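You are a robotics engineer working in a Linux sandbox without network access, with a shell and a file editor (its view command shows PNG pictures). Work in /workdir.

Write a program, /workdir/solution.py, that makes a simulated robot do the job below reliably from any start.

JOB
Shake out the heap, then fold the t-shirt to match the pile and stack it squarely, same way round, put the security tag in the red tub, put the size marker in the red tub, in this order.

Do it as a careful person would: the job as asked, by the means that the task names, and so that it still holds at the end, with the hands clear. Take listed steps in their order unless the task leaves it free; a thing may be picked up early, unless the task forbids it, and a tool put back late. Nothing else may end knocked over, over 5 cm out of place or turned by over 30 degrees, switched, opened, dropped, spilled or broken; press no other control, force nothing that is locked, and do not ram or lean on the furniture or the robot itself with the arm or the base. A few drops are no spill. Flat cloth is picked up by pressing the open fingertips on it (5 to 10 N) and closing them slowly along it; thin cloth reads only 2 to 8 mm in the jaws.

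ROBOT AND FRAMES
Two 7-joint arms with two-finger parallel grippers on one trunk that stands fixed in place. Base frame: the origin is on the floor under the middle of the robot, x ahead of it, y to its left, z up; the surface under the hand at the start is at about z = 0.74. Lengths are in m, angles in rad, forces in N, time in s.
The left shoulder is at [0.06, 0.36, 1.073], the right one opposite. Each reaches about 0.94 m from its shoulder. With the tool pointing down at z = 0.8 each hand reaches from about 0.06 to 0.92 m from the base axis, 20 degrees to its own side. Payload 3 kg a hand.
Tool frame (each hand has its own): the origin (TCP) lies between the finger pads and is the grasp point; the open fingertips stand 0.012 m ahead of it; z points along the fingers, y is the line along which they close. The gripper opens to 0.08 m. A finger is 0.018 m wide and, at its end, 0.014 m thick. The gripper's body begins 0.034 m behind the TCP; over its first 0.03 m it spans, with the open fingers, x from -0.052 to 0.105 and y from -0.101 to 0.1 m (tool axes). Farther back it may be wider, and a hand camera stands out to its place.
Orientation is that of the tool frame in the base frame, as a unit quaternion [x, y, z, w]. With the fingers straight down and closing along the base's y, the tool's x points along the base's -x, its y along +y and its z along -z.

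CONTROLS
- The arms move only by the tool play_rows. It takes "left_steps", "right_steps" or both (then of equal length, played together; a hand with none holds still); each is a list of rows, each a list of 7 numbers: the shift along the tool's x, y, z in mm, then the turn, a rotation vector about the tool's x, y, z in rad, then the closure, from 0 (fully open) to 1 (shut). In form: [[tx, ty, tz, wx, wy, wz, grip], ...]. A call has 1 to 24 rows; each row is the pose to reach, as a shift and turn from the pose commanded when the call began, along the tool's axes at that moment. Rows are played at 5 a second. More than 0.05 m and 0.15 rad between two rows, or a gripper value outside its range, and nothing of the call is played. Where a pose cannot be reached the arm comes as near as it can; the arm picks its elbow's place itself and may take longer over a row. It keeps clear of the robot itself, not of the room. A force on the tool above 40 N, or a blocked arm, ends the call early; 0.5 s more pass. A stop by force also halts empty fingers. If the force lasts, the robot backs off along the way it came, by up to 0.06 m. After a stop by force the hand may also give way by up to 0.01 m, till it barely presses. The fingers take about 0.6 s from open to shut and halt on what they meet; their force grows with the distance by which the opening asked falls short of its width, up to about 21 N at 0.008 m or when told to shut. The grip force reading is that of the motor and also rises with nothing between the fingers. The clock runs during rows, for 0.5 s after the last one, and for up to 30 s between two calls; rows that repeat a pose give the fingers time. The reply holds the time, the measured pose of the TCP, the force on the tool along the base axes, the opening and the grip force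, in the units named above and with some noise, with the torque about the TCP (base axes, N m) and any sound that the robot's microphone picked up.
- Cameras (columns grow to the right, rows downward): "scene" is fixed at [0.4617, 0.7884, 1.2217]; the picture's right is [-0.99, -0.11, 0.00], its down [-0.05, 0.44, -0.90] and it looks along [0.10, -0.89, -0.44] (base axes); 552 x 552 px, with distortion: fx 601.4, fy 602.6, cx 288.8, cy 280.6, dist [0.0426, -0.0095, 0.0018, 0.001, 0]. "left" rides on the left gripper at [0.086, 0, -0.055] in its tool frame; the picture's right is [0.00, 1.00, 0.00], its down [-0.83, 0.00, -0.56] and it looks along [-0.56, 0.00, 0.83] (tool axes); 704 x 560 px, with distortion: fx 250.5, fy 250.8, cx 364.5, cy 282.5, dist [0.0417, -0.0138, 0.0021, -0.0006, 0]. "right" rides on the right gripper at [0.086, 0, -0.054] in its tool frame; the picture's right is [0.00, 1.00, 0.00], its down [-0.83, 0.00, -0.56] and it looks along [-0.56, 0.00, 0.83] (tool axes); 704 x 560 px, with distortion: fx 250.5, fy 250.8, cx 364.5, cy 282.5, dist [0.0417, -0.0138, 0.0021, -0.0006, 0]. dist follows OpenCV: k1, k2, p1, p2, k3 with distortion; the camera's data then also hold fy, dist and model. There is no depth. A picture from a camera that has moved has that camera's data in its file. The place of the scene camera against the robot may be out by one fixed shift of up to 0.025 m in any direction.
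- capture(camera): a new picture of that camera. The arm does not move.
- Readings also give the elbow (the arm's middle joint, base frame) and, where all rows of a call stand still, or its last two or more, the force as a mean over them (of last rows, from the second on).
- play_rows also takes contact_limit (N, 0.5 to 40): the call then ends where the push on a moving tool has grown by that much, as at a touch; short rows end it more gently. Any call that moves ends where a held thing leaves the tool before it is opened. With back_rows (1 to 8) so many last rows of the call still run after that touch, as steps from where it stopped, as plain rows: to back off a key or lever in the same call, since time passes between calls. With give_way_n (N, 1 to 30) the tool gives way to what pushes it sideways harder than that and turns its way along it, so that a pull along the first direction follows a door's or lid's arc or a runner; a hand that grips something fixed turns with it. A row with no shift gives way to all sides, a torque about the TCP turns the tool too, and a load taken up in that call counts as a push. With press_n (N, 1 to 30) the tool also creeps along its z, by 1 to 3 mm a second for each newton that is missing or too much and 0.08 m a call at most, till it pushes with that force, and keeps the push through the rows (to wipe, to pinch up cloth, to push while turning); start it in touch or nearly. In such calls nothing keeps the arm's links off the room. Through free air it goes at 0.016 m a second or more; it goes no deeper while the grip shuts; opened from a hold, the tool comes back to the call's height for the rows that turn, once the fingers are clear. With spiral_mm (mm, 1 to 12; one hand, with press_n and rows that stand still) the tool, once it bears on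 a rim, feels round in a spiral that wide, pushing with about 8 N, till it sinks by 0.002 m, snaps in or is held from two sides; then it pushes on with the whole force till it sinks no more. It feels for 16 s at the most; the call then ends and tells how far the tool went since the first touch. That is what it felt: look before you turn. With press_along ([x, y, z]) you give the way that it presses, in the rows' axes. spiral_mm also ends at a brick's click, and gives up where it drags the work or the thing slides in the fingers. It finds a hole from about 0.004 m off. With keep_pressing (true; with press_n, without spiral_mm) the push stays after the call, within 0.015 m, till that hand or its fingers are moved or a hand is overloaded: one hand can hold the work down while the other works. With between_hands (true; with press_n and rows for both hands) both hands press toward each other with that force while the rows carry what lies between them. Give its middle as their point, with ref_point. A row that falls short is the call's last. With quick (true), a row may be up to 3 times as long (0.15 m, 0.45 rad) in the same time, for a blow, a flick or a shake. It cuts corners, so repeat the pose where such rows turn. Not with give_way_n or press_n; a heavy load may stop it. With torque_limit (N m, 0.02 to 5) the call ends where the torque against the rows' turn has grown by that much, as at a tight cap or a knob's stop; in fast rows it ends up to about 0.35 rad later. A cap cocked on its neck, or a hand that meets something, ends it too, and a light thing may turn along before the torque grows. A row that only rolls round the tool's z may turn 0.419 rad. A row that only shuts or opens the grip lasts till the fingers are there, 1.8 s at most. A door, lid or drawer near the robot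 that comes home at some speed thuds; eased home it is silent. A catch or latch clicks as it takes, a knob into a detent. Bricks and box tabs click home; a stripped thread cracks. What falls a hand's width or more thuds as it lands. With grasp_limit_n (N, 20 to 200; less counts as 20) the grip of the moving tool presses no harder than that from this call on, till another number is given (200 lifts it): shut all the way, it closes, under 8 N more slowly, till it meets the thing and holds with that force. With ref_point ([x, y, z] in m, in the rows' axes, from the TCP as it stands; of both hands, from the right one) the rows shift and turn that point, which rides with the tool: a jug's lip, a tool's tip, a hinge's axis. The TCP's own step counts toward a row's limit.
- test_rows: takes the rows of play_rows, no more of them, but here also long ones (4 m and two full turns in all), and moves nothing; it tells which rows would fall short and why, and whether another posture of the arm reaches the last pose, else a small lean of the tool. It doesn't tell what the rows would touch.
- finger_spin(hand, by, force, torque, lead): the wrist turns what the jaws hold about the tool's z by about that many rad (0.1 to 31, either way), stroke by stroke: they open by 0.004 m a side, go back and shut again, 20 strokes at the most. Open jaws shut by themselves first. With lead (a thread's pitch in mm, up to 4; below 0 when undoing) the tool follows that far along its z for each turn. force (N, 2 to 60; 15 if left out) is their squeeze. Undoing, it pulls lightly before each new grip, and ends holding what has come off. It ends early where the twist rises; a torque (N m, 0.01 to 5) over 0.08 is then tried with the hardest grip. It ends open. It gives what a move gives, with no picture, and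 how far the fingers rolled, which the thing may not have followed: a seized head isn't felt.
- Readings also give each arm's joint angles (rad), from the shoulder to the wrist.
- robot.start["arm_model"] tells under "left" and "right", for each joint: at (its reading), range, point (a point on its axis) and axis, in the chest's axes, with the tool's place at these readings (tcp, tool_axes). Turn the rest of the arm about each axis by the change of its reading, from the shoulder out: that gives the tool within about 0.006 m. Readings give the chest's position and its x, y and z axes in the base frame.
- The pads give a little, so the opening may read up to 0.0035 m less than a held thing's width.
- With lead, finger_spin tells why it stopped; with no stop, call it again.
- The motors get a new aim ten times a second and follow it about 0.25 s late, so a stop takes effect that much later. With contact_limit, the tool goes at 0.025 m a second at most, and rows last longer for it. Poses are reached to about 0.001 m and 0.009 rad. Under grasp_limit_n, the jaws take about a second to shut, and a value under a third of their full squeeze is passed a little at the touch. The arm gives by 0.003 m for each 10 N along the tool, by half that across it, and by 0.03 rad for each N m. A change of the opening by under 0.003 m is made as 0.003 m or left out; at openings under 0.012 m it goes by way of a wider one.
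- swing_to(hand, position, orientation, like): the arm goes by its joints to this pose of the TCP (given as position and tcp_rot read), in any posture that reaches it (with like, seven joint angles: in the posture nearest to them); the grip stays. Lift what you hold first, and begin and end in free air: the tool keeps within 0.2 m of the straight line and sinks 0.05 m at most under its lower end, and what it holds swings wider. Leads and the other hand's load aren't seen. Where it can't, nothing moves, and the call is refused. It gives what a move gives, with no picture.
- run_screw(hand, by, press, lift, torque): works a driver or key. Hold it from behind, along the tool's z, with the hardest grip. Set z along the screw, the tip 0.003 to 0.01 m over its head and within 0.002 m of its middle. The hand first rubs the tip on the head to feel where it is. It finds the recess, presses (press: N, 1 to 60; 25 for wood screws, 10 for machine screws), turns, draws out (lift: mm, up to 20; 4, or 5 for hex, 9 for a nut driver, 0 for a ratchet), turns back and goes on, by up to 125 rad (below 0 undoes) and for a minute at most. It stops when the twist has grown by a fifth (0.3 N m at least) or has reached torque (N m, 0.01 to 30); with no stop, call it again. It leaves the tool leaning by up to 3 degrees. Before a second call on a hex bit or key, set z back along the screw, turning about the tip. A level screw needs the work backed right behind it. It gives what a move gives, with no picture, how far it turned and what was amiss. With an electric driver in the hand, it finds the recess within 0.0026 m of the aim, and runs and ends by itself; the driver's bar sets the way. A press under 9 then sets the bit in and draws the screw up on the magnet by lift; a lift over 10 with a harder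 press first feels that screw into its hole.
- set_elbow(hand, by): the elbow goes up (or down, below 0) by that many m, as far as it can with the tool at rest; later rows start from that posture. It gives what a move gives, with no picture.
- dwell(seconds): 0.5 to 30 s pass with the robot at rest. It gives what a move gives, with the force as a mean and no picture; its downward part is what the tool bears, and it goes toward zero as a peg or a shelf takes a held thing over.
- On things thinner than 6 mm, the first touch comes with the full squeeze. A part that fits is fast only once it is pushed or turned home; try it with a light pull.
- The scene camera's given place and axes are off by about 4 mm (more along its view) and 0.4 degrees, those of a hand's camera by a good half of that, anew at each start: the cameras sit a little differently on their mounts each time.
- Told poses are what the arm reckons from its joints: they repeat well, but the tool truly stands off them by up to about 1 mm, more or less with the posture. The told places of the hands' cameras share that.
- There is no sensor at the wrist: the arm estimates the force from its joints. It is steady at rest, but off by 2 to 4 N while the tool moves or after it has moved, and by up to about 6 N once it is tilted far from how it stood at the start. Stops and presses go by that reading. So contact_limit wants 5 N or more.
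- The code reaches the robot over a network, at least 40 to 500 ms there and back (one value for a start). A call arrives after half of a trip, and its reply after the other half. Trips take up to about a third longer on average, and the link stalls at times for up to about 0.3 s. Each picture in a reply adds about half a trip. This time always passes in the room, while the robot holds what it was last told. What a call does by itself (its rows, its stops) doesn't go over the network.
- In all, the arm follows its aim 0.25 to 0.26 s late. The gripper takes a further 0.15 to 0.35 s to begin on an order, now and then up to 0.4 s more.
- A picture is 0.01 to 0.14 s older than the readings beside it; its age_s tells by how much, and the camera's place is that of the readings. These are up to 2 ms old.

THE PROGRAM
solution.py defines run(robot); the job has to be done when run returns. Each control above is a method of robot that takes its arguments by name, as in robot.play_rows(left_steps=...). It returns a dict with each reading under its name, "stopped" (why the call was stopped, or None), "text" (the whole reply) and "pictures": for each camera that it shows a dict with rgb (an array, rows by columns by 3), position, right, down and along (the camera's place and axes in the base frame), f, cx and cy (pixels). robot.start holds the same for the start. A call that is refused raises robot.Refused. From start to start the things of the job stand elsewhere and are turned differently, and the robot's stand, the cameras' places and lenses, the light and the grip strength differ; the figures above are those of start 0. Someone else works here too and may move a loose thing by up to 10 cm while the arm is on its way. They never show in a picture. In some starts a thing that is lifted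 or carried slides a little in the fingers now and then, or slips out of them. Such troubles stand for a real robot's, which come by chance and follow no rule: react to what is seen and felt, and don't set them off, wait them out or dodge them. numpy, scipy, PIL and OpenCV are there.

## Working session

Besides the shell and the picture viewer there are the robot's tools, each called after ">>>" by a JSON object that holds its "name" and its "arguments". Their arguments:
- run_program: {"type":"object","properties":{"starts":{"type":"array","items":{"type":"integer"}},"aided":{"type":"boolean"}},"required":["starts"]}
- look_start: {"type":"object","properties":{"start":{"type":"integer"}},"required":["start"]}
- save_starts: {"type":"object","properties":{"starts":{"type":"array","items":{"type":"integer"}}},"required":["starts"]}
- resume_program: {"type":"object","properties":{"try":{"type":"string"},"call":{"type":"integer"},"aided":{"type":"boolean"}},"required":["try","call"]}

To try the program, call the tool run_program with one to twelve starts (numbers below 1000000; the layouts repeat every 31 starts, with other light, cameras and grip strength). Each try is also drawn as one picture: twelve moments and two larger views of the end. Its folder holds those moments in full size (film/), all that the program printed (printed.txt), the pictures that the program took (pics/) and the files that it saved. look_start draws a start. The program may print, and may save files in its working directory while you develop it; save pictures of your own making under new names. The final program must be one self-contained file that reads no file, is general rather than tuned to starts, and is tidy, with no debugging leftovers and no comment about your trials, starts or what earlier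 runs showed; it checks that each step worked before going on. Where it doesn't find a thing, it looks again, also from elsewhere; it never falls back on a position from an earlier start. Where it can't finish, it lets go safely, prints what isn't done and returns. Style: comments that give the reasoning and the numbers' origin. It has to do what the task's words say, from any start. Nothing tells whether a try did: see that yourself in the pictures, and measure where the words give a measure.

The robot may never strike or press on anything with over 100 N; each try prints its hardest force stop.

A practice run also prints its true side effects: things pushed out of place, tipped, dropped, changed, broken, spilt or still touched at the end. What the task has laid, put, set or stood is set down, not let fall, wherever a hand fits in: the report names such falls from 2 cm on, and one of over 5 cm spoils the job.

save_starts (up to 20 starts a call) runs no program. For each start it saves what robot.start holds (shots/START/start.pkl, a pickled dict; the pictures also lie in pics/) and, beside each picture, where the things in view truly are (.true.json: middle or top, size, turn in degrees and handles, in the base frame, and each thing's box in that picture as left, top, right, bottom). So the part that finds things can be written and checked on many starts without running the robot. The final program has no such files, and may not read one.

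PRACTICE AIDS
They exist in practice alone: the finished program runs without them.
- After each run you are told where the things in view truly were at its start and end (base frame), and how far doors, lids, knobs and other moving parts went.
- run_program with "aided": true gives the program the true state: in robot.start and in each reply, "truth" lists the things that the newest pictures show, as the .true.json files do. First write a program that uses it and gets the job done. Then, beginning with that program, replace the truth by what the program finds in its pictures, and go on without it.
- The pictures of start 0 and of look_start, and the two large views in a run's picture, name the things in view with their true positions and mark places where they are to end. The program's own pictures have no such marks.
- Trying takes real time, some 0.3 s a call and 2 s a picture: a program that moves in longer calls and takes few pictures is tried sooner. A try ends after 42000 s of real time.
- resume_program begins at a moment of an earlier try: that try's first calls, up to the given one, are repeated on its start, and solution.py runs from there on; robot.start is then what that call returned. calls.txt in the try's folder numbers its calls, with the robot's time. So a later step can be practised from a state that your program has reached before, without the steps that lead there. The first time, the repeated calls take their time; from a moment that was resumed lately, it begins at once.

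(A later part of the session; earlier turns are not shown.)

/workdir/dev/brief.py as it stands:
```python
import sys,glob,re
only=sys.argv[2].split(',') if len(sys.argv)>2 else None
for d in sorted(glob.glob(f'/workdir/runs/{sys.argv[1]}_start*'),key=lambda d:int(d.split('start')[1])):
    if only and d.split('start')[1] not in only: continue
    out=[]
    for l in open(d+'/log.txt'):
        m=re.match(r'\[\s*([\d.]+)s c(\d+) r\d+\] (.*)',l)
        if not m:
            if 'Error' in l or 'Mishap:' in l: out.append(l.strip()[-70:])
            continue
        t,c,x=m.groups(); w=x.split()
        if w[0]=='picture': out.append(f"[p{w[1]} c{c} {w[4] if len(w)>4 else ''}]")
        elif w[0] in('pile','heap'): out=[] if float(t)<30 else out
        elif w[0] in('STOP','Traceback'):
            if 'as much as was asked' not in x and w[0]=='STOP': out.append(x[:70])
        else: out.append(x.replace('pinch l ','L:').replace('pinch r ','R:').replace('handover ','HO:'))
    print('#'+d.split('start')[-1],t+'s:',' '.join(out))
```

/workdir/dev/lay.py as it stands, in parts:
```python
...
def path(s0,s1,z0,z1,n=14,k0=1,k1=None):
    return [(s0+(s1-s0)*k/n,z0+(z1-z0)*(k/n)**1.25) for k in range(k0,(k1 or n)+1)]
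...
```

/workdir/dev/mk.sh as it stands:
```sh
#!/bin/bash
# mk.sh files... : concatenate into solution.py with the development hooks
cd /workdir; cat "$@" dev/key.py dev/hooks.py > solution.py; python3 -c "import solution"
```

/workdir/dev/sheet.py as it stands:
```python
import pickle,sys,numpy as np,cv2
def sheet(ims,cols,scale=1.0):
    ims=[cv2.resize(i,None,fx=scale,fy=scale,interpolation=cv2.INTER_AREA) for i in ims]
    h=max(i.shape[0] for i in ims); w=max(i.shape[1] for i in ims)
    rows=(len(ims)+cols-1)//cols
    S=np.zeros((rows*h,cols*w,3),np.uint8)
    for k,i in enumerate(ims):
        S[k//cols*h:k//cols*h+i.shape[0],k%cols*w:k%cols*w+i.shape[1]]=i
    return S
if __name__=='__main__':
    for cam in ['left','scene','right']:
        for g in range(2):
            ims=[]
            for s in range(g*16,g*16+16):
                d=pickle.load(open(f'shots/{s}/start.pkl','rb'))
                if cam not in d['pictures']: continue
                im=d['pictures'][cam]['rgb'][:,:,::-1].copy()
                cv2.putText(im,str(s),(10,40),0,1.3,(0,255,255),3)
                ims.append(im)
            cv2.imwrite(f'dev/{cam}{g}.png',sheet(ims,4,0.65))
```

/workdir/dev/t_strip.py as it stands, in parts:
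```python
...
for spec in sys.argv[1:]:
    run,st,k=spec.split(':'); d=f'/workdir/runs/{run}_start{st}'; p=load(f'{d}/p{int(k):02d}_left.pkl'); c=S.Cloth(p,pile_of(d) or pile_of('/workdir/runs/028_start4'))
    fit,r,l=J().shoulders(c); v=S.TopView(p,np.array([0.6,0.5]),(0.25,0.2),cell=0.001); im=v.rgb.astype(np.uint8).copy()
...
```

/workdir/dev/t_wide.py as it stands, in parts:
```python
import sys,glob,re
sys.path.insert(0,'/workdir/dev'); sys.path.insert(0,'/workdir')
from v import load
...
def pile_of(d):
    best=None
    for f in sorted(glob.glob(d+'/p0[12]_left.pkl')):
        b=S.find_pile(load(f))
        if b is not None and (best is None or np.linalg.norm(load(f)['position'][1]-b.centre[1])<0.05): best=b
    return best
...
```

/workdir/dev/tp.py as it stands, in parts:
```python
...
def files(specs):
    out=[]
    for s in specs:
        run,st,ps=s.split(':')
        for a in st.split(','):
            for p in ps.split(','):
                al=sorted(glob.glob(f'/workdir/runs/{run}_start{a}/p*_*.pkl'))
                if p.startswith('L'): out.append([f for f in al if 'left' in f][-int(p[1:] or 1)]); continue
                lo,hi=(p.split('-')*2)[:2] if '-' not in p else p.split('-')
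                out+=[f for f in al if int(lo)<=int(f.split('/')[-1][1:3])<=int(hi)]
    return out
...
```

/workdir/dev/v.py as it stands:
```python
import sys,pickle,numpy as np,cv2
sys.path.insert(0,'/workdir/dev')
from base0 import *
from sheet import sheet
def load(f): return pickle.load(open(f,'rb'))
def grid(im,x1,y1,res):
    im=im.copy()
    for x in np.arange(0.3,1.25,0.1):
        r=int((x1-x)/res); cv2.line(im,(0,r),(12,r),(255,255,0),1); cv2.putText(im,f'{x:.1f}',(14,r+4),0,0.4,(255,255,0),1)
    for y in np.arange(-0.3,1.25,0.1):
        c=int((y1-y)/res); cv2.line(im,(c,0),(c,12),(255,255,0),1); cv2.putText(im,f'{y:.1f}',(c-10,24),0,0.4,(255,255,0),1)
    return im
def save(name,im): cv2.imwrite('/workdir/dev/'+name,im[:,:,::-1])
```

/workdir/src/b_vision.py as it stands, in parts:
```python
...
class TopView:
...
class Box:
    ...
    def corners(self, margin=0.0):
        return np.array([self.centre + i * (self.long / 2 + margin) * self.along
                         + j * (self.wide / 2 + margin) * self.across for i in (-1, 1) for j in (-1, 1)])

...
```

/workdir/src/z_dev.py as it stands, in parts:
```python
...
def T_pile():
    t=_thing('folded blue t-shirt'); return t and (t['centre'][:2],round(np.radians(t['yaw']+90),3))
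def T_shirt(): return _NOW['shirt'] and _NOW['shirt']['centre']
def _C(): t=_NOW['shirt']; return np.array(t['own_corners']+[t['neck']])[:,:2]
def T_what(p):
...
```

```bash
cd /workdir; python3 dev/brief.py 030 | sed 's/\[p[0-9]* c[0-9]* /[/g; s/hang {.*//' | sed -E 's/^(#[0-9]+ [0-9.]+s:).*R:h/\1 R:h/' | cut -c1-1000
```

```text
#0 212.3s: R:h0:0 g3.7 L:h1:2 g3.1 [0.88] fit 0.063 [0.424 0.536] -0.4 area 0.131 stroke [0.78 0.42] [0.03 0.03] 0.13 [0.88] fit 0.051 [0.439 0.516] -0.25 area 0.133 [0.88] seams 0.101 0.085 h0-left neck [0.446 0.527] shoulder 1 0.198 [0.33 0.24] shoulder -1 0.184 [ 0.34 -0.2 ] L:s3:1 g2.7 [0.69] profile 1 0.145 [101, 103, 98, 101, 107, 108] L:s2:3 g4.4 [0.54] profile -1 0.112 [81, 141, 86, 69, 63, 55] [0.54] strip 0.035 -0.1 0.205 [0.438 0.381] [0.456 0.543] MISHAP swing_to was refused: it found no way there; nothing moved
#1 265.9s: R:h1:2 g8.7 L:h0:2 g3.6 [0.89] fit 0.064 [0.447 0.561] -0.47 area 0.128 stroke [0.79 0.42] [0.02 0.02] 0.08 [0.9] fit 0.053 [0.455 0.547] -0.37 area 0.13 [0.9] seams 0.013 0.058 h0-right neck [0.441 0.554] shoulder 1 0.202 [0.32 0.24] shoulder -1 0.187 [ 0.35 -0.19] L:s2:1 g2.5 [0.74] profile 1 0.15 [158, 129, 107, 105, 105, 108] L:s3:3 g5.6 [0.56] profile -1 0.105 [101, 138, 72, 64, 63, 61] [0.56] strip 0.007 -0.34 0.187 [0.439 0.441] [0.481 0.581] stroke [0.52 0.48] [-0.01 -0.02] 0.26 [0.57] strip 0.008 -0.13 0.189 [0.442 0.4  ] [0.452 0.548] R:s3:7 g4.2 L:n:6/s2:6 g1.7 [0.11] 
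#3 252.9s: R:h0:3 g2.6 L:h1:1 g1.9 [0.9] fit 0.057 [0.406 0.514] -0.3 area 0.128 stroke [0.77 0.43] [0.03 0.04] 0.14 [0.93] fit 0.048 [0.414 0.508] -0.22 area 0.136 stroke [0.79 0.45] [0.02 0.02] 0.08 [0.93] fit 0.041 [0.427 0.505] -0.15 area 0.137 stroke [0.57 0.62] [0.01 0.02] 0 [0.93] fit 0.044 [0.436 0.514] -0.17 area 0.137 [0.93] seams 0.08 0.056 h0-left neck [0.432 0.511] shoulder 1 0.207 [0.34 0.23] shoulder -1 0.191 [ 0.33 -0.23] L:s3:6 g2.2 [0.75] profile 1 0.114 [93, 89, 98, 98, 106, 112] L:s2:2 g3.0 [0.59] profile -1 0.148 [112, 145, 95, 93, 98, 102] [0.59] strip 0.116 -0.19 0.233 [0.442 0.399] [0.466 0.589] R:s3:7 g4.1 L:n:8 g3.7 [0.13] 
#4 287.9s: R:h1:1 g3.1 L:h0:2 g3.4 [0.94] fit 0.062 [0.416 0.536] -0.4 area 0.139 stroke [0.77 0.42] [0.04 0.04] 0.15 [0.98] fit 0.054 [0.432 0.517] -0.27 area 0.146 [0.98] seams 0.019 0.076 h0-right neck [0.431 0.529] shoulder 1 0.199 [0.33 0.24] shoulder -1 0.201 [ 0.35 -0.21] L:s2:1 g2.0 [0.83] profile 1 0.147 [155, 139, 107, 107, 109, 108] L:s3:4 g3.1 [0.59] profile -1 0.123 [89, 85, 76, 64, 59, 54] [0.59] strip 0.029 -0.19 0.201 [0.42  0.387] [0.44  0.545] stroke [0.49 0.44] [0.02 0.02] 0.11 [0.59] strip 0.032 -0.22 0.202 [0.438 0.409] [0.456 0.571] R:s3:7 g3.4 L:n:6 g2.0 [0.1] 
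#9 170.3s: R:h1:1 g3.8 L:h0:2 g8.7 [0.89] fit 0.065 [0.43  0.536] -0.42 area 0.128 stroke [0.78 0.41] [0.03 0.03] 0.12 [0.91] fit 0.048 [0.443 0.526] -0.32 area 0.132 [0.91] seams 0.014 0.048 h0-right neck [0.432 0.523] shoulder 1 0.2 [0.33 0.22] shoulder -1 0.195 [ 0.32 -0.24] L:n:4 g3.5 STOP stopped in row 3 (left hand): the force on the tool passed its li MISHAP stopped in row 3 (left hand): the force on the tool passed its limit at 46 N (the readings are from after the stop); the commanded pose is now the measured one
#11 274.4s: R:h0:1 g2.4 L:h1:2 g1.8 [0.92] fit 0.071 [0.407 0.535] -0.37 area 0.134 stroke [0.77 0.43] [0.05 0.04] 0.18 [0.94] fit 0.06 [0.413 0.531] -0.35 area 0.137 stroke [0.78 0.43] [0.04 0.04] 0.14 [0.96] fit 0.052 [0.412 0.521] -0.27 area 0.142 stroke [0.78 0.45] [0.03 0.03] 0.11 [0.96] fit 0.053 [0.412 0.521] -0.27 area 0.142 stroke [0.78 0.45] [0.03 0.03] 0.11 [0.96] fit 0.052 [0.412 0.521] -0.27 area 0.142 stroke [0.78 0.45] [0.03 0.03] 0.11 [0.97] seams 0.074 0.052 h0-left neck [0.416 0.527] shoulder 1 0.209 [0.33 0.24] shoulder -1 0.199 [ 0.35 -0.2 ] L:s3:0 g1.8 [0.77] profile 1 0.145 [98, 98, 98, 99, 105, 107] L:s2:3 g2.4 [0.58] profile -1 0.116 [95, 150, 90, 66, 62, 59] [0.58] strip 0.036 -0.13 0.205 [0.414 0.386] [0.424 0.55 ] stroke [0.49 0.45] [0.03 0.02] 0.05 [0.59] strip 0.038 -0.13 0.207 [0.432 0.4  ] [0.442 0.564] R:s2:7 g2.8 L:n:7 g2.4 [0.12] 
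#14 185.9s: R:h1:0 g3.5 L:h0:2 g2.4 [0.92] fit 0.052 [0.407 0.527] -0.37 area 0.135 stroke [0.77 0.42] [0.05 0.04] 0.18 [0.96] fit 0.052 [0.43  0.512] -0.22 area 0.144 [0.96] seams 0.011 0.052 h0-right neck [0.421 0.521] shoulder 1 0.207 [0.32 0.24] shoulder -1 0.194 [ 0.35 -0.2 ] L:s2:1 g0.0 L:s2:1 g0.0 MISHAP a sleeve could not be pinched
#16 141.0s: [0.29] L:s2:4/n:5 g0.0 [0.3] L:n:3/s2:5 g2.4 HO:g5.9 [0.31] L:h0:1 g3.8 taut 0.31 0.414  [0.47] wide area 0.072 depths 0.14 0.14 hem 0.13 L:h1:1 g2.1 taut 0.29 0.401 stop [0.59] wide area 0.085 depths 0.21 0.22 hem 0.1 [0.62] L:s3:2/s2:7 g2.4 if _NOW['t']>CAP: raise RuntimeError('cap') RuntimeError: cap
#20 197.0s: [0.28] L:n:5/s2:7 g2.2 HO:g4.2 [0.29] L:h0:1 g3.1 taut 0.3 0.416  [0.46] wide area 0.068 depths 0.14 0.1 hem 0.089 [0.47] L:s2:1 g3.3 HO:g4.2 [0.29] L:h0:1 g2.2 taut 0.34 0.413  [0.52] wide area 0.076 depths 0.2 0.08 hem 0.054 [0.55] L:n:4 g0.0 [0.55] L:n:5 g0.0 [0.55] L:n:5 g0.0 [0.55] L:n:4 g3.3 if _NOW['t']>CAP: raise RuntimeError('cap') RuntimeError: cap
#23 205.6s: R:h0:1 g3.0 L:h1:2 g4.3 [0.78] fit 0.207 [0.435 0.554] -0.52 area 0.113 MISHAP the shirt does not lie flat
#24 255.4s: R:h0:2 g2.9 L:h1:1 g7.9 [0.88] fit 0.064 [0.453 0.557] -0.5 area 0.127 stroke [0.8 0.4] [0.02 0.02] 0.07 [0.88] fit 0.06 [0.454 0.552] -0.42 area 0.129 [0.88] seams 0.092 0.075 h0-left neck [0.449 0.556] shoulder 1 0.215 [0.33 0.24] shoulder -1 0.189 [ 0.35 -0.19] L:s3:1 g2.6 [0.68] profile 1 0.142 [93, 94, 92, 95, 104, 108] L:s2:4 g3.4 [0.52] profile -1 0.108 [-18, 143, 83, 63, 61, 59] [0.52] strip 0.025 -0.28 0.204 [0.425 0.426] [0.473 0.582] stroke [0.51 0.47] [ 0.01 -0.01] 0.2 [0.51] strip 0.027 -0.16 0.207 [0.44  0.402] [0.464 0.564] R:s2:7 g2.4 L:s3:7 g2.9 [0.13] 
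#26 270.0s: R:h1:1 g4.1 L:h0:2 g3.7 [0.92] fit 0.047 [0.432 0.536] -0.4 area 0.134 stroke [0.79 0.42] [0.03 0.02] 0.1 [0.94] fit 0.046 [0.438 0.526] -0.3 area 0.138 [0.94] seams 0.016 0.065 h0-right neck [0.428 0.53 ] shoulder 1 0.205 [0.33 0.24] shoulder -1 0.19 [ 0.35 -0.2 ] L:s2:1 g2.7 [0.77] profile 1 0.145 [144, 143, 104, 100, 104, 106] L:s3:3 g2.7 [0.57] profile -1 0.109 [82, 84, 80, 69, 70, 70] [0.57] strip 0.02 -0.22 0.202 [0.424 0.413] [0.458 0.569] stroke [0.5  0.46] [ 0.01 -0.  ] 0.14 [0.57] strip 0.021 -0.13 0.202 [0.438 0.402] [0.46  0.562] R:s3:7 g3.7 L:s2:7 g3.4 [0.11] 
```

```bash
cd /workdir && cat > dev/fin.py <<'E'
import sys,glob; sys.path.insert(0,'/workdir/dev')
from t_wide import *
from v import save,sheet
import cv2
# fin.py run starts : strip before lift, final top view (pile box drawn), scene views
run=sys.argv[1]; ims=[]
for st in sys.argv[2].split(','):
    d=f'/workdir/runs/{run}_start{st}'; pile=pile_of(d); al=sorted(glob.glob(d+'/p*_*.pkl')); sc=[i for i,f in enumerate(al) if 'scene' in f]
    def top(f,c,z,half=(0.17,0.15),cell=0.001):
        p=load(f); v=S.TopView(p,np.array(c),half,z,cell); im=v.rgb.astype(np.uint8).copy()
        px=lambda q:tuple(int(t) for t in ((np.array(q[:2])-v.xy[0,0])/cell)[::-1])
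        T=[t for t in p['truth'] if t['name']=='blue t-shirt']
        if z>0.77:
            cv2.polylines(im,[np.array([px(q) for q in pile.corners(0.006)[[0,1,3,2]]])],True,(255,255,255),1)
            if T: cv2.polylines(im,[np.array([px(q) for q in T[0]['corners']])],True,(255,0,0),1)
        if T:
            for k,q in enumerate(T[0]['own_corners']+[T[0]['neck']]): cv2.circle(im,px(q),3,[(255,0,0),(255,128,0),(0,255,0),(0,255,255),(255,255,0)][k],-1)
        im=im[::-1,::-1].copy(); cv2.putText(im,st,(3,14),0,0.5,(0,0,0),1); return im
    ims.append(top(al[sc[-3]-1],(0.63,0.46),0.745,(0.255,0.18),0.0015))
    for k in (-3,-2): 
        ims.append(cv2.resize(load(al[sc[k]])['rgb'][60:400,130:430],None,fx=1,fy=1))
    ims.append(top(al[sc[-2]+1],pile.centre,0.797))
    ims.append(cv2.resize(load(al[sc[-1]])['rgb'][160:387,160:360],None,fx=1.5,fy=1.5)[:340])
H=340; rows=[np.hstack([np.pad(i,((0,H-i.shape[0]),(0,0),(0,0))) for i in ims[k:k+5]]) for k in range(0,len(ims),5)]
save('o.png',np.vstack(rows))
E
python3 dev/fin.py 030 1,3,4
```

```text
(no output)
```

View /workdir/dev/o.png

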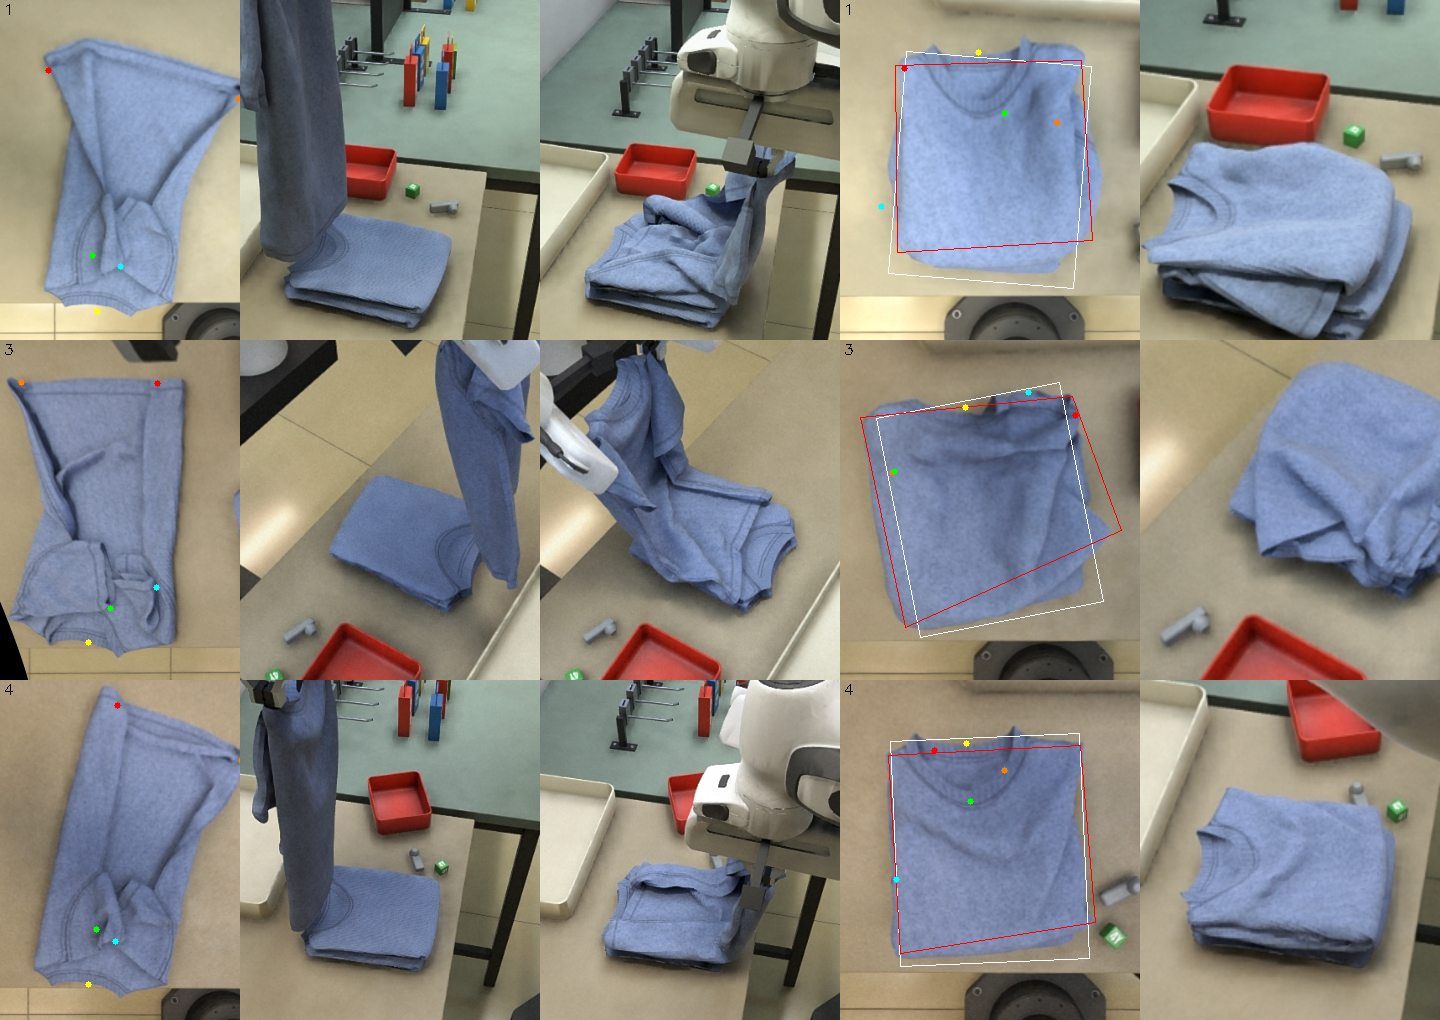

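```bash
cd /workdir && wc -l src/*.py && cat mk.sh
```

```text
  176 src/a_base.py
  178 src/b_vision.py
  530 src/c_job.py
   14 src/dry.py
   51 src/z_dev.py
  949 total
#!/bin/bash
# mk.sh [extra files] : development build
cd /workdir; (cat src/a_base.py src/b_vision.py src/c_job.py; [ -f src/d_small.py ] && cat src/d_small.py; echo; echo "DRY=False; ATTEMPTS=${ATTEMPTS:-2}; CAP=${CAP:-9999}; ANYFACE=${ANYFACE:-False}"; cat /dev/null "$@" src/z_dev.py) > solution.py; python3 -c "import solution"
```

```bash
cd /workdir && cat src/a_base.py src/b_vision.py
```

```text
import numpy as np
import cv2
from scipy.spatial.transform import Rotation

TABLE_Z = 0.74
TABLE_EDGE = 0.42
PILE_TOP = TABLE_Z + 0.042
SHOULDER = {"left": np.array([0.06, 0.36, 1.073]), "right": np.array([0.06, -0.36, 1.073])}
FINGERS_DOWN = np.diag([-1.0, 1.0, -1.0])
FULL_GAP = 0.08
OPEN, SHUT = 0.0, 1.0
UP = np.array([0.0, 0.0, 1.0])


class Mishap(Exception):
    """A step did not work; the text says what was seen or felt."""


def turn(vector):
    return Rotation.from_rotvec(vector).as_matrix()


def heading(angle):
    return np.array([np.cos(angle), np.sin(angle)])


def bearing(vector):
    return np.arctan2(vector[1], vector[0])


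def left_of(direction):
    return np.array([-direction[1], direction[0]])


def wrap(angle):
    return (angle + np.pi) % (2 * np.pi) - np.pi


def length(vector):
    return np.linalg.norm(vector, axis=-1)


def unit(vector):
    return vector / length(vector)


def at(xy, z):
    return np.array([xy[0], xy[1], z])


def opening(gap):
    return 1 - gap / FULL_GAP


def tool(yaw=0.0, lean=0.0):
    return turn([0, 0, yaw]) @ turn([0, -lean, 0]) @ FINGERS_DOWN


def wrist_span(hand, position, rot):
    flange = position - 0.207 * rot[:, 2] - SHOULDER[hand]
    along = flange @ rot[:, 2]
    return np.hypot(length(flange - along * rot[:, 2]) - 0.088, along)


def reaching(hand, position, rot):
    out = unit((position - SHOULDER[hand])[:2])
    for lean in np.arange(0, 1.01, 0.05):
        leaned = turn(lean * np.array([out[1], -out[0], 0])) @ rot
        if wrist_span(hand, position, leaned) < 0.68:
            break
    return leaned


def stretched_right(position, lean=None):
    if lean is None:
        lean = np.interp(position[2], [0.76, 0.8, 1.15], [0.65, 0.7, 1.15])
    return tool(bearing(position[:2] - SHOULDER["right"][:2]) + np.pi, -lean)


def left_yaw(xy, closing, later=0.0):
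    middle = bearing(xy - SHOULDER["left"][:2]) - 0.78
    choices = bearing(closing) - np.pi / 2 + np.pi * np.arange(-3, 4)
    return min(choices, key=lambda yaw: max(abs(yaw - middle), abs(yaw + later + 0.7)))


class Arms:
    def __init__(self, robot):
        self.robot = robot
        self.state = dict(robot.start)
        self.grip = {hand: float(np.clip(opening(self.gap(hand)), 0, 1)) for hand in SHOULDER}

    def position(self, hand):
        return np.array(self.state[hand + "_position"], float)

    def rotation(self, hand):
        return Rotation.from_quat(self.state[hand + "_tcp_rot"]).as_matrix()

    def gap(self, hand):
        return self.state[hand + "_finger_gap"]

    def call(self, control, **arguments):
        try:
            reply = getattr(self.robot, control)(**arguments)
        except self.robot.Refused as refusal:
            raise Mishap(f"{control} was refused: {refusal}")
        self.state.update(reply)
        return reply

    def look(self, camera):
        return self.call("capture", camera=camera)["pictures"][camera]

    def swing(self, hand, position, rot, like):
        self.call("swing_to", hand=hand, position=list(map(float, position)),
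                  orientation=list(map(float, Rotation.from_matrix(rot).as_quat())), like=like)

    def subdivided(self, poses, scale):
        last = {hand: (self.position(hand), self.rotation(hand)) for hand in poses}
        tracks = {hand: [] for hand in poses}
        for row in zip(*poses.values()):
            spins = {h: Rotation.from_matrix(last[h][1].T @ r).as_rotvec() for h, (_, r, _) in zip(poses, row)}
            size = max(max(length(p - last[h][0]) / 0.0495, length(spins[h]) / 0.145)
                       for h, (p, _, _) in zip(poses, row))
            parts = max(1, int(np.ceil(size / scale)))
            for hand, (p, r, g) in zip(poses, row):
                p0, r0 = last[hand]
                tracks[hand] += [(p0 + (p - p0) * k / parts, r0 @ turn(spins[hand] * k / parts), g)
                                 for k in range(1, parts + 1)]
                last[hand] = (p, r)
        return tracks

    def play(self, poses, **options):
        poses = self.subdivided(poses, 3 if options.get("quick") else 1)
        for first in range(0, len(next(iter(poses.values()))), 24):
            parts = {hand: track[first:first + 24] for hand, track in poses.items()}
            steps = {}
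            for hand, part in parts.items():
                p0, r0 = self.position(hand), self.rotation(hand)
                steps[hand + "_steps"] = [
                    [*map(float, 1000 * r0.T @ (p - p0)),
                     *map(float, Rotation.from_matrix(r0.T @ r).as_rotvec()), float(g)] for p, r, g in part]
                self.grip[hand] = part[-1][2]
            stopped = self.call("play_rows", **steps, **options)["stopped"]
            if stopped and "contact_limit" in options:
                return
            if stopped:
                raise Mishap(stopped)
            for hand, part in parts.items():
                p, r, _ = part[-1]
                askew = Rotation.from_matrix(r.T @ self.rotation(hand)).magnitude()
                if "press_n" not in options and (length(p - self.position(hand)) > 0.025 or askew > 0.2):
                    raise Mishap(f"the {hand} hand fell short")

    def move(self, **routes):
        now = {hand: (self.position(hand), self.rotation(hand), self.grip[hand]) for hand in routes}
        tracks = {hand: [] for hand in routes}
        quick = False
        for leg in zip(*routes.values()):
            goals, rows = {}, 1
            for hand, stop in zip(routes, leg):
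                p, r, g, pace = (list(stop) + [None] * 4)[:4]
                p0, r0, g0 = now[hand]
                p = p0 if p is None else np.asarray(p, float)
                r = r0 if r is None else r
                pace = pace or 0.045
                quick |= pace > 0.048
                spin = Rotation.from_matrix(r0.T @ r).as_rotvec()
                goals[hand] = (p, r, g0 if g is None else g, spin)
                rows = max(rows, int(np.ceil(length(p - p0) / pace)),
                           int(np.ceil(length(spin) / max(0.13, 2.9 * pace))))
            for hand, (p, r, g, spin) in goals.items():
                p0, r0, _ = now[hand]
                tracks[hand] += [(p0 + (p - p0) * k / rows, r0 @ turn(spin * k / rows), g)
                                 for k in range(1, rows + 1)]
                now[hand] = (p, r, g)
        self.play(tracks, **({"quick": True} if quick else {}))


def project(picture, points):
    offset = np.asarray(points, float) - picture["position"]
    depth = offset @ picture["along"]
    x = offset @ picture["right"] / np.maximum(depth, 1e-3)
    y = offset @ picture["down"] / np.maximum(depth, 1e-3)
    k1, k2, p1, p2, k3 = picture["dist"]
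    r2 = np.minimum(x * x + y * y, 3.6)
    radial = 1 + k1 * r2 + k2 * r2 ** 2 + k3 * r2 ** 3
    u = picture["f"] * (x * radial + 2 * p1 * x * y + p2 * (r2 + 2 * x * x)) + picture["cx"]
    v = picture["fy"] * (y * radial + p1 * (r2 + 2 * y * y) + 2 * p2 * x * y) + picture["cy"]
    return np.where(((depth > 0.01) & (r2 < 3.6))[..., None], np.stack([u, v], -1), -1e4)


class TopView:
    def __init__(self, picture, centre, half, z=TABLE_Z + 0.004, cell=0.002, angle=0.0):
        self.cell = cell
        self.axes = np.array([heading(angle), left_of(heading(angle))])
        steps = [np.arange(-h, h, cell) for h in half]
        self.xy = centre + np.stack(np.meshgrid(*steps, indexing="ij"), -1) @ self.axes
        points = np.concatenate([self.xy, np.full(self.xy.shape[:2] + (1,), z)], -1)
        uv = project(picture, points).astype(np.float32)
        self.rgb = cv2.remap(picture["rgb"], uv[..., 0], uv[..., 1], cv2.INTER_LINEAR).astype(np.float32)

    def channels(self):
        return np.moveaxis(cv2.GaussianBlur(self.rgb, (0, 0), 0.7), -1, 0)

    def blue(self):
        r, g, b = self.channels()
        return ((b - r) / (b + r + 20) > 0.03) & (b > 1.08 * g)

    def region(self, corners):
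        cells = (corners - self.xy[0, 0]) @ self.axes.T / self.cell
        mask = np.zeros(self.xy.shape[:2], np.uint8)
        return cv2.fillConvexPoly(mask, cv2.convexHull(np.round(cells[:, ::-1]).astype(np.int32)), 1) > 0

    def blobs(self, mask, least):
        mask = cv2.morphologyEx(mask.astype(np.uint8), cv2.MORPH_OPEN, np.ones((3, 3), np.uint8))
        count, labels, stats, _ = cv2.connectedComponentsWithStats(mask)
        order = sorted(range(1, count), key=lambda k: -stats[k, cv2.CC_STAT_AREA])
        return [labels == k for k in order if stats[k, cv2.CC_STAT_AREA] * self.cell ** 2 >= least]


class Box:
    def __init__(self, points):
        centre, size, degrees = cv2.minAreaRect(points.astype(np.float32))
        self.centre = np.array(centre)
        along = heading(np.radians(degrees) + (np.pi / 2 if size[1] > size[0] else 0))
        self.along = along if along[0] >= 0 else -along
        self.across = left_of(self.along)
        self.long, self.wide = max(size), min(size)

    def corners(self, margin=0.0):
        return np.array([self.centre + i * (self.long / 2 + margin) * self.along
                         + j * (self.wide / 2 + margin) * self.across for i in (-1, 1) for j in (-1, 1)])

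    def outside(self, points):
        offset = points - self.centre
        return np.maximum(abs(offset @ self.along) - self.long / 2, abs(offset @ self.across) - self.wide / 2)


def find_pile(picture):
    view = TopView(picture, np.array([0.62, 0.1]), (0.3, 0.45), PILE_TOP)
    best, best_fill = None, 0.85
    for blob in view.blobs(view.blue(), 0.03):
        box = Box(view.xy[blob])
        fill = blob.sum() * view.cell ** 2 / (box.long * box.wide)
        if fill > best_fill and box.long < 0.28:
            best, best_fill = box, fill
    return best


STRIP_HALF = 0.091


class Cloth:
    def __init__(self, picture, pile, z=TABLE_Z + 0.004):
        self.view = view = TopView(picture, np.array([0.62, 0.45]), (0.36, 0.55), z)
        eye = np.array(picture["position"])
        rim = pile.corners(0.018)
        seen_at = [eye[:2] + (rim - eye[:2]) * (eye[2] - z) / (eye[2] - h) for h in (TABLE_Z, PILE_TOP)]
        self.on_pile = view.region(np.vstack(seen_at))
        blobs = view.blobs(view.blue() & ~self.on_pile, 0.004)
        if not blobs:
            raise Mishap("the shirt is not in view")
        self.mask = blobs[0]
        self.points = view.xy[self.mask]
        self.area = len(self.points) * view.cell ** 2
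        contours = cv2.findContours(self.mask.astype(np.uint8), cv2.RETR_EXTERNAL, cv2.CHAIN_APPROX_NONE)[0]
        columns, rows = max(contours, key=len)[:, 0].T
        disk = cv2.getStructuringElement(cv2.MORPH_ELLIPSE, (51, 51)).astype(np.float32)
        cover = cv2.filter2D(self.mask.astype(np.float32), -1, disk / disk.sum(), borderType=cv2.BORDER_CONSTANT)
        cut = cv2.dilate(self.on_pile.astype(np.uint8), np.ones((7, 7), np.uint8))[rows, columns] > 0
        self.outline = view.xy[rows, columns][~cut]
        self.cover = cover[rows, columns][~cut]

    def best(self, score):
        return self.outline[np.argmax(score)]

    def corner(self, direction, near=None):
        astray = 0 if near is None else 3 * np.maximum(length(self.outline - near) - 0.05, 0)
        return self.best(self.outline @ unit(direction) - 0.05 * self.cover - astray)

    def inward(self, point):
        return unit(self.points[length(self.points - point) < 0.05].mean(0) - point)


def top_edge(side):
    return np.interp(side, (0, 0.05, 0.133, 0.24), (0.415, 0.43, 0.393, 0.333))


def hem_template(up, side):
    cloth = (up > 0.004) & (up < 0.09) & (side < 0.14)
    table = (up > -0.035) & (side < 0.185) & (up < 0.06) & ((up < -0.004) | (side > 0.162))
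    return cloth, table


def shirt_template(up, side):
    body = (up > 0) & (up < top_edge(side)) & (side < 0.154)
    sleeves = (up > 0.24) & (up < top_edge(side)) & (side - 0.193 < (up - 0.24) / 2) & ~body
    weight = np.where(up > 0.2, 1.0, 0.3)
    return weight * (body + 0.15 * sleeves), weight * (~body & ~sleeves & (up > -0.05) & (up < 0.5) & (side < 0.3))


def strip_template(up, side):
    depth = np.clip(np.minimum(top_edge(side) - up, STRIP_HALF - side) / 0.02, -1, 1)
    depth *= (up > 0.25) & (up < 0.47) & (side < 0.14)
    return np.maximum(depth, 0), np.maximum(-depth, 0)


class Fit:
    def __init__(self, cloth, template, angles, middle):
        cell = 2 * cloth.view.cell
        xy = cloth.view.xy[::2, ::2]
        covered = cloth.mask[::2, ::2]
        bare = (~covered & ~cloth.on_pile[::2, ::2]) * np.interp(TABLE_EDGE - xy[..., 0], (0, 0.04), (1, 0.3))
        grid = np.stack(np.meshgrid(*[cell * np.arange(-85, 86)] * 2, indexing="ij"), -1)

        def overlap(mask, weights):
            return cv2.filter2D(mask.astype(np.float32), -1, weights.astype(np.float32), borderType=cv2.BORDER_CONSTANT)

        self.misfit = np.inf
        for angle in angles:
            up, side = heading(angle), left_of(heading(angle))
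            inside, around = template(middle + grid @ up, abs(grid @ side))
            cost = (overlap(bare, inside) + overlap(covered, around)) / inside.sum()
            cost += overlap(covered, inside) < 0.7 * inside.sum()
            if cost.min() < self.misfit:
                self.misfit, self.up, self.side = float(cost.min()), up, side
                self.hem = xy.reshape(-1, 2)[cost.argmin()] - middle * up

    def point(self, up, side=0.0):
        return self.hem + up * self.up + side * self.side

    def local(self, points):
        return (points - self.hem) @ self.up, (points - self.hem) @ self.side


def neck_seams(picture, neck, up, z=TABLE_Z + 0.006):
    view = TopView(picture, neck, (0.13, 0.1), z, 0.001, bearing(up))
    blue = view.blue()
    light = cv2.GaussianBlur(np.log(view.rgb.sum(-1) + 30), (0, 0), 1.0)
    dark = cv2.morphologyEx(light, cv2.MORPH_BLACKHAT, np.ones((9, 1), np.uint8))
    dark *= cv2.erode(blue.astype(np.uint8), np.ones((9, 9), np.uint8))
    rows = np.arange(len(blue))[:, None]
    depth = np.where(blue, rows, 0).max(0) - rows
    offsets = np.arange(-36, 37, 4)
    front = back = 0.0
    for bend in (0.006, 0.009, 0.012, 0.015, 0.019):
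        for tilt in (-0.36, -0.24, -0.12, 0, 0.12, 0.24, 0.36):
            along = [np.roll(dark, (-round(bend * d * d + tilt * d), -d), (0, 1)) for d in offsets]
            seam = np.percentile(along, 30, axis=0)[:, 45:-45]
            near = depth[:, 45:-45]
            back = max(back, seam[(near > 8) & (near < 26)].max(initial=0))
            if bend > 0.008:
                front = max(front, seam[(near > 31) & (near < 70)].max(initial=0))
    return front, back
```

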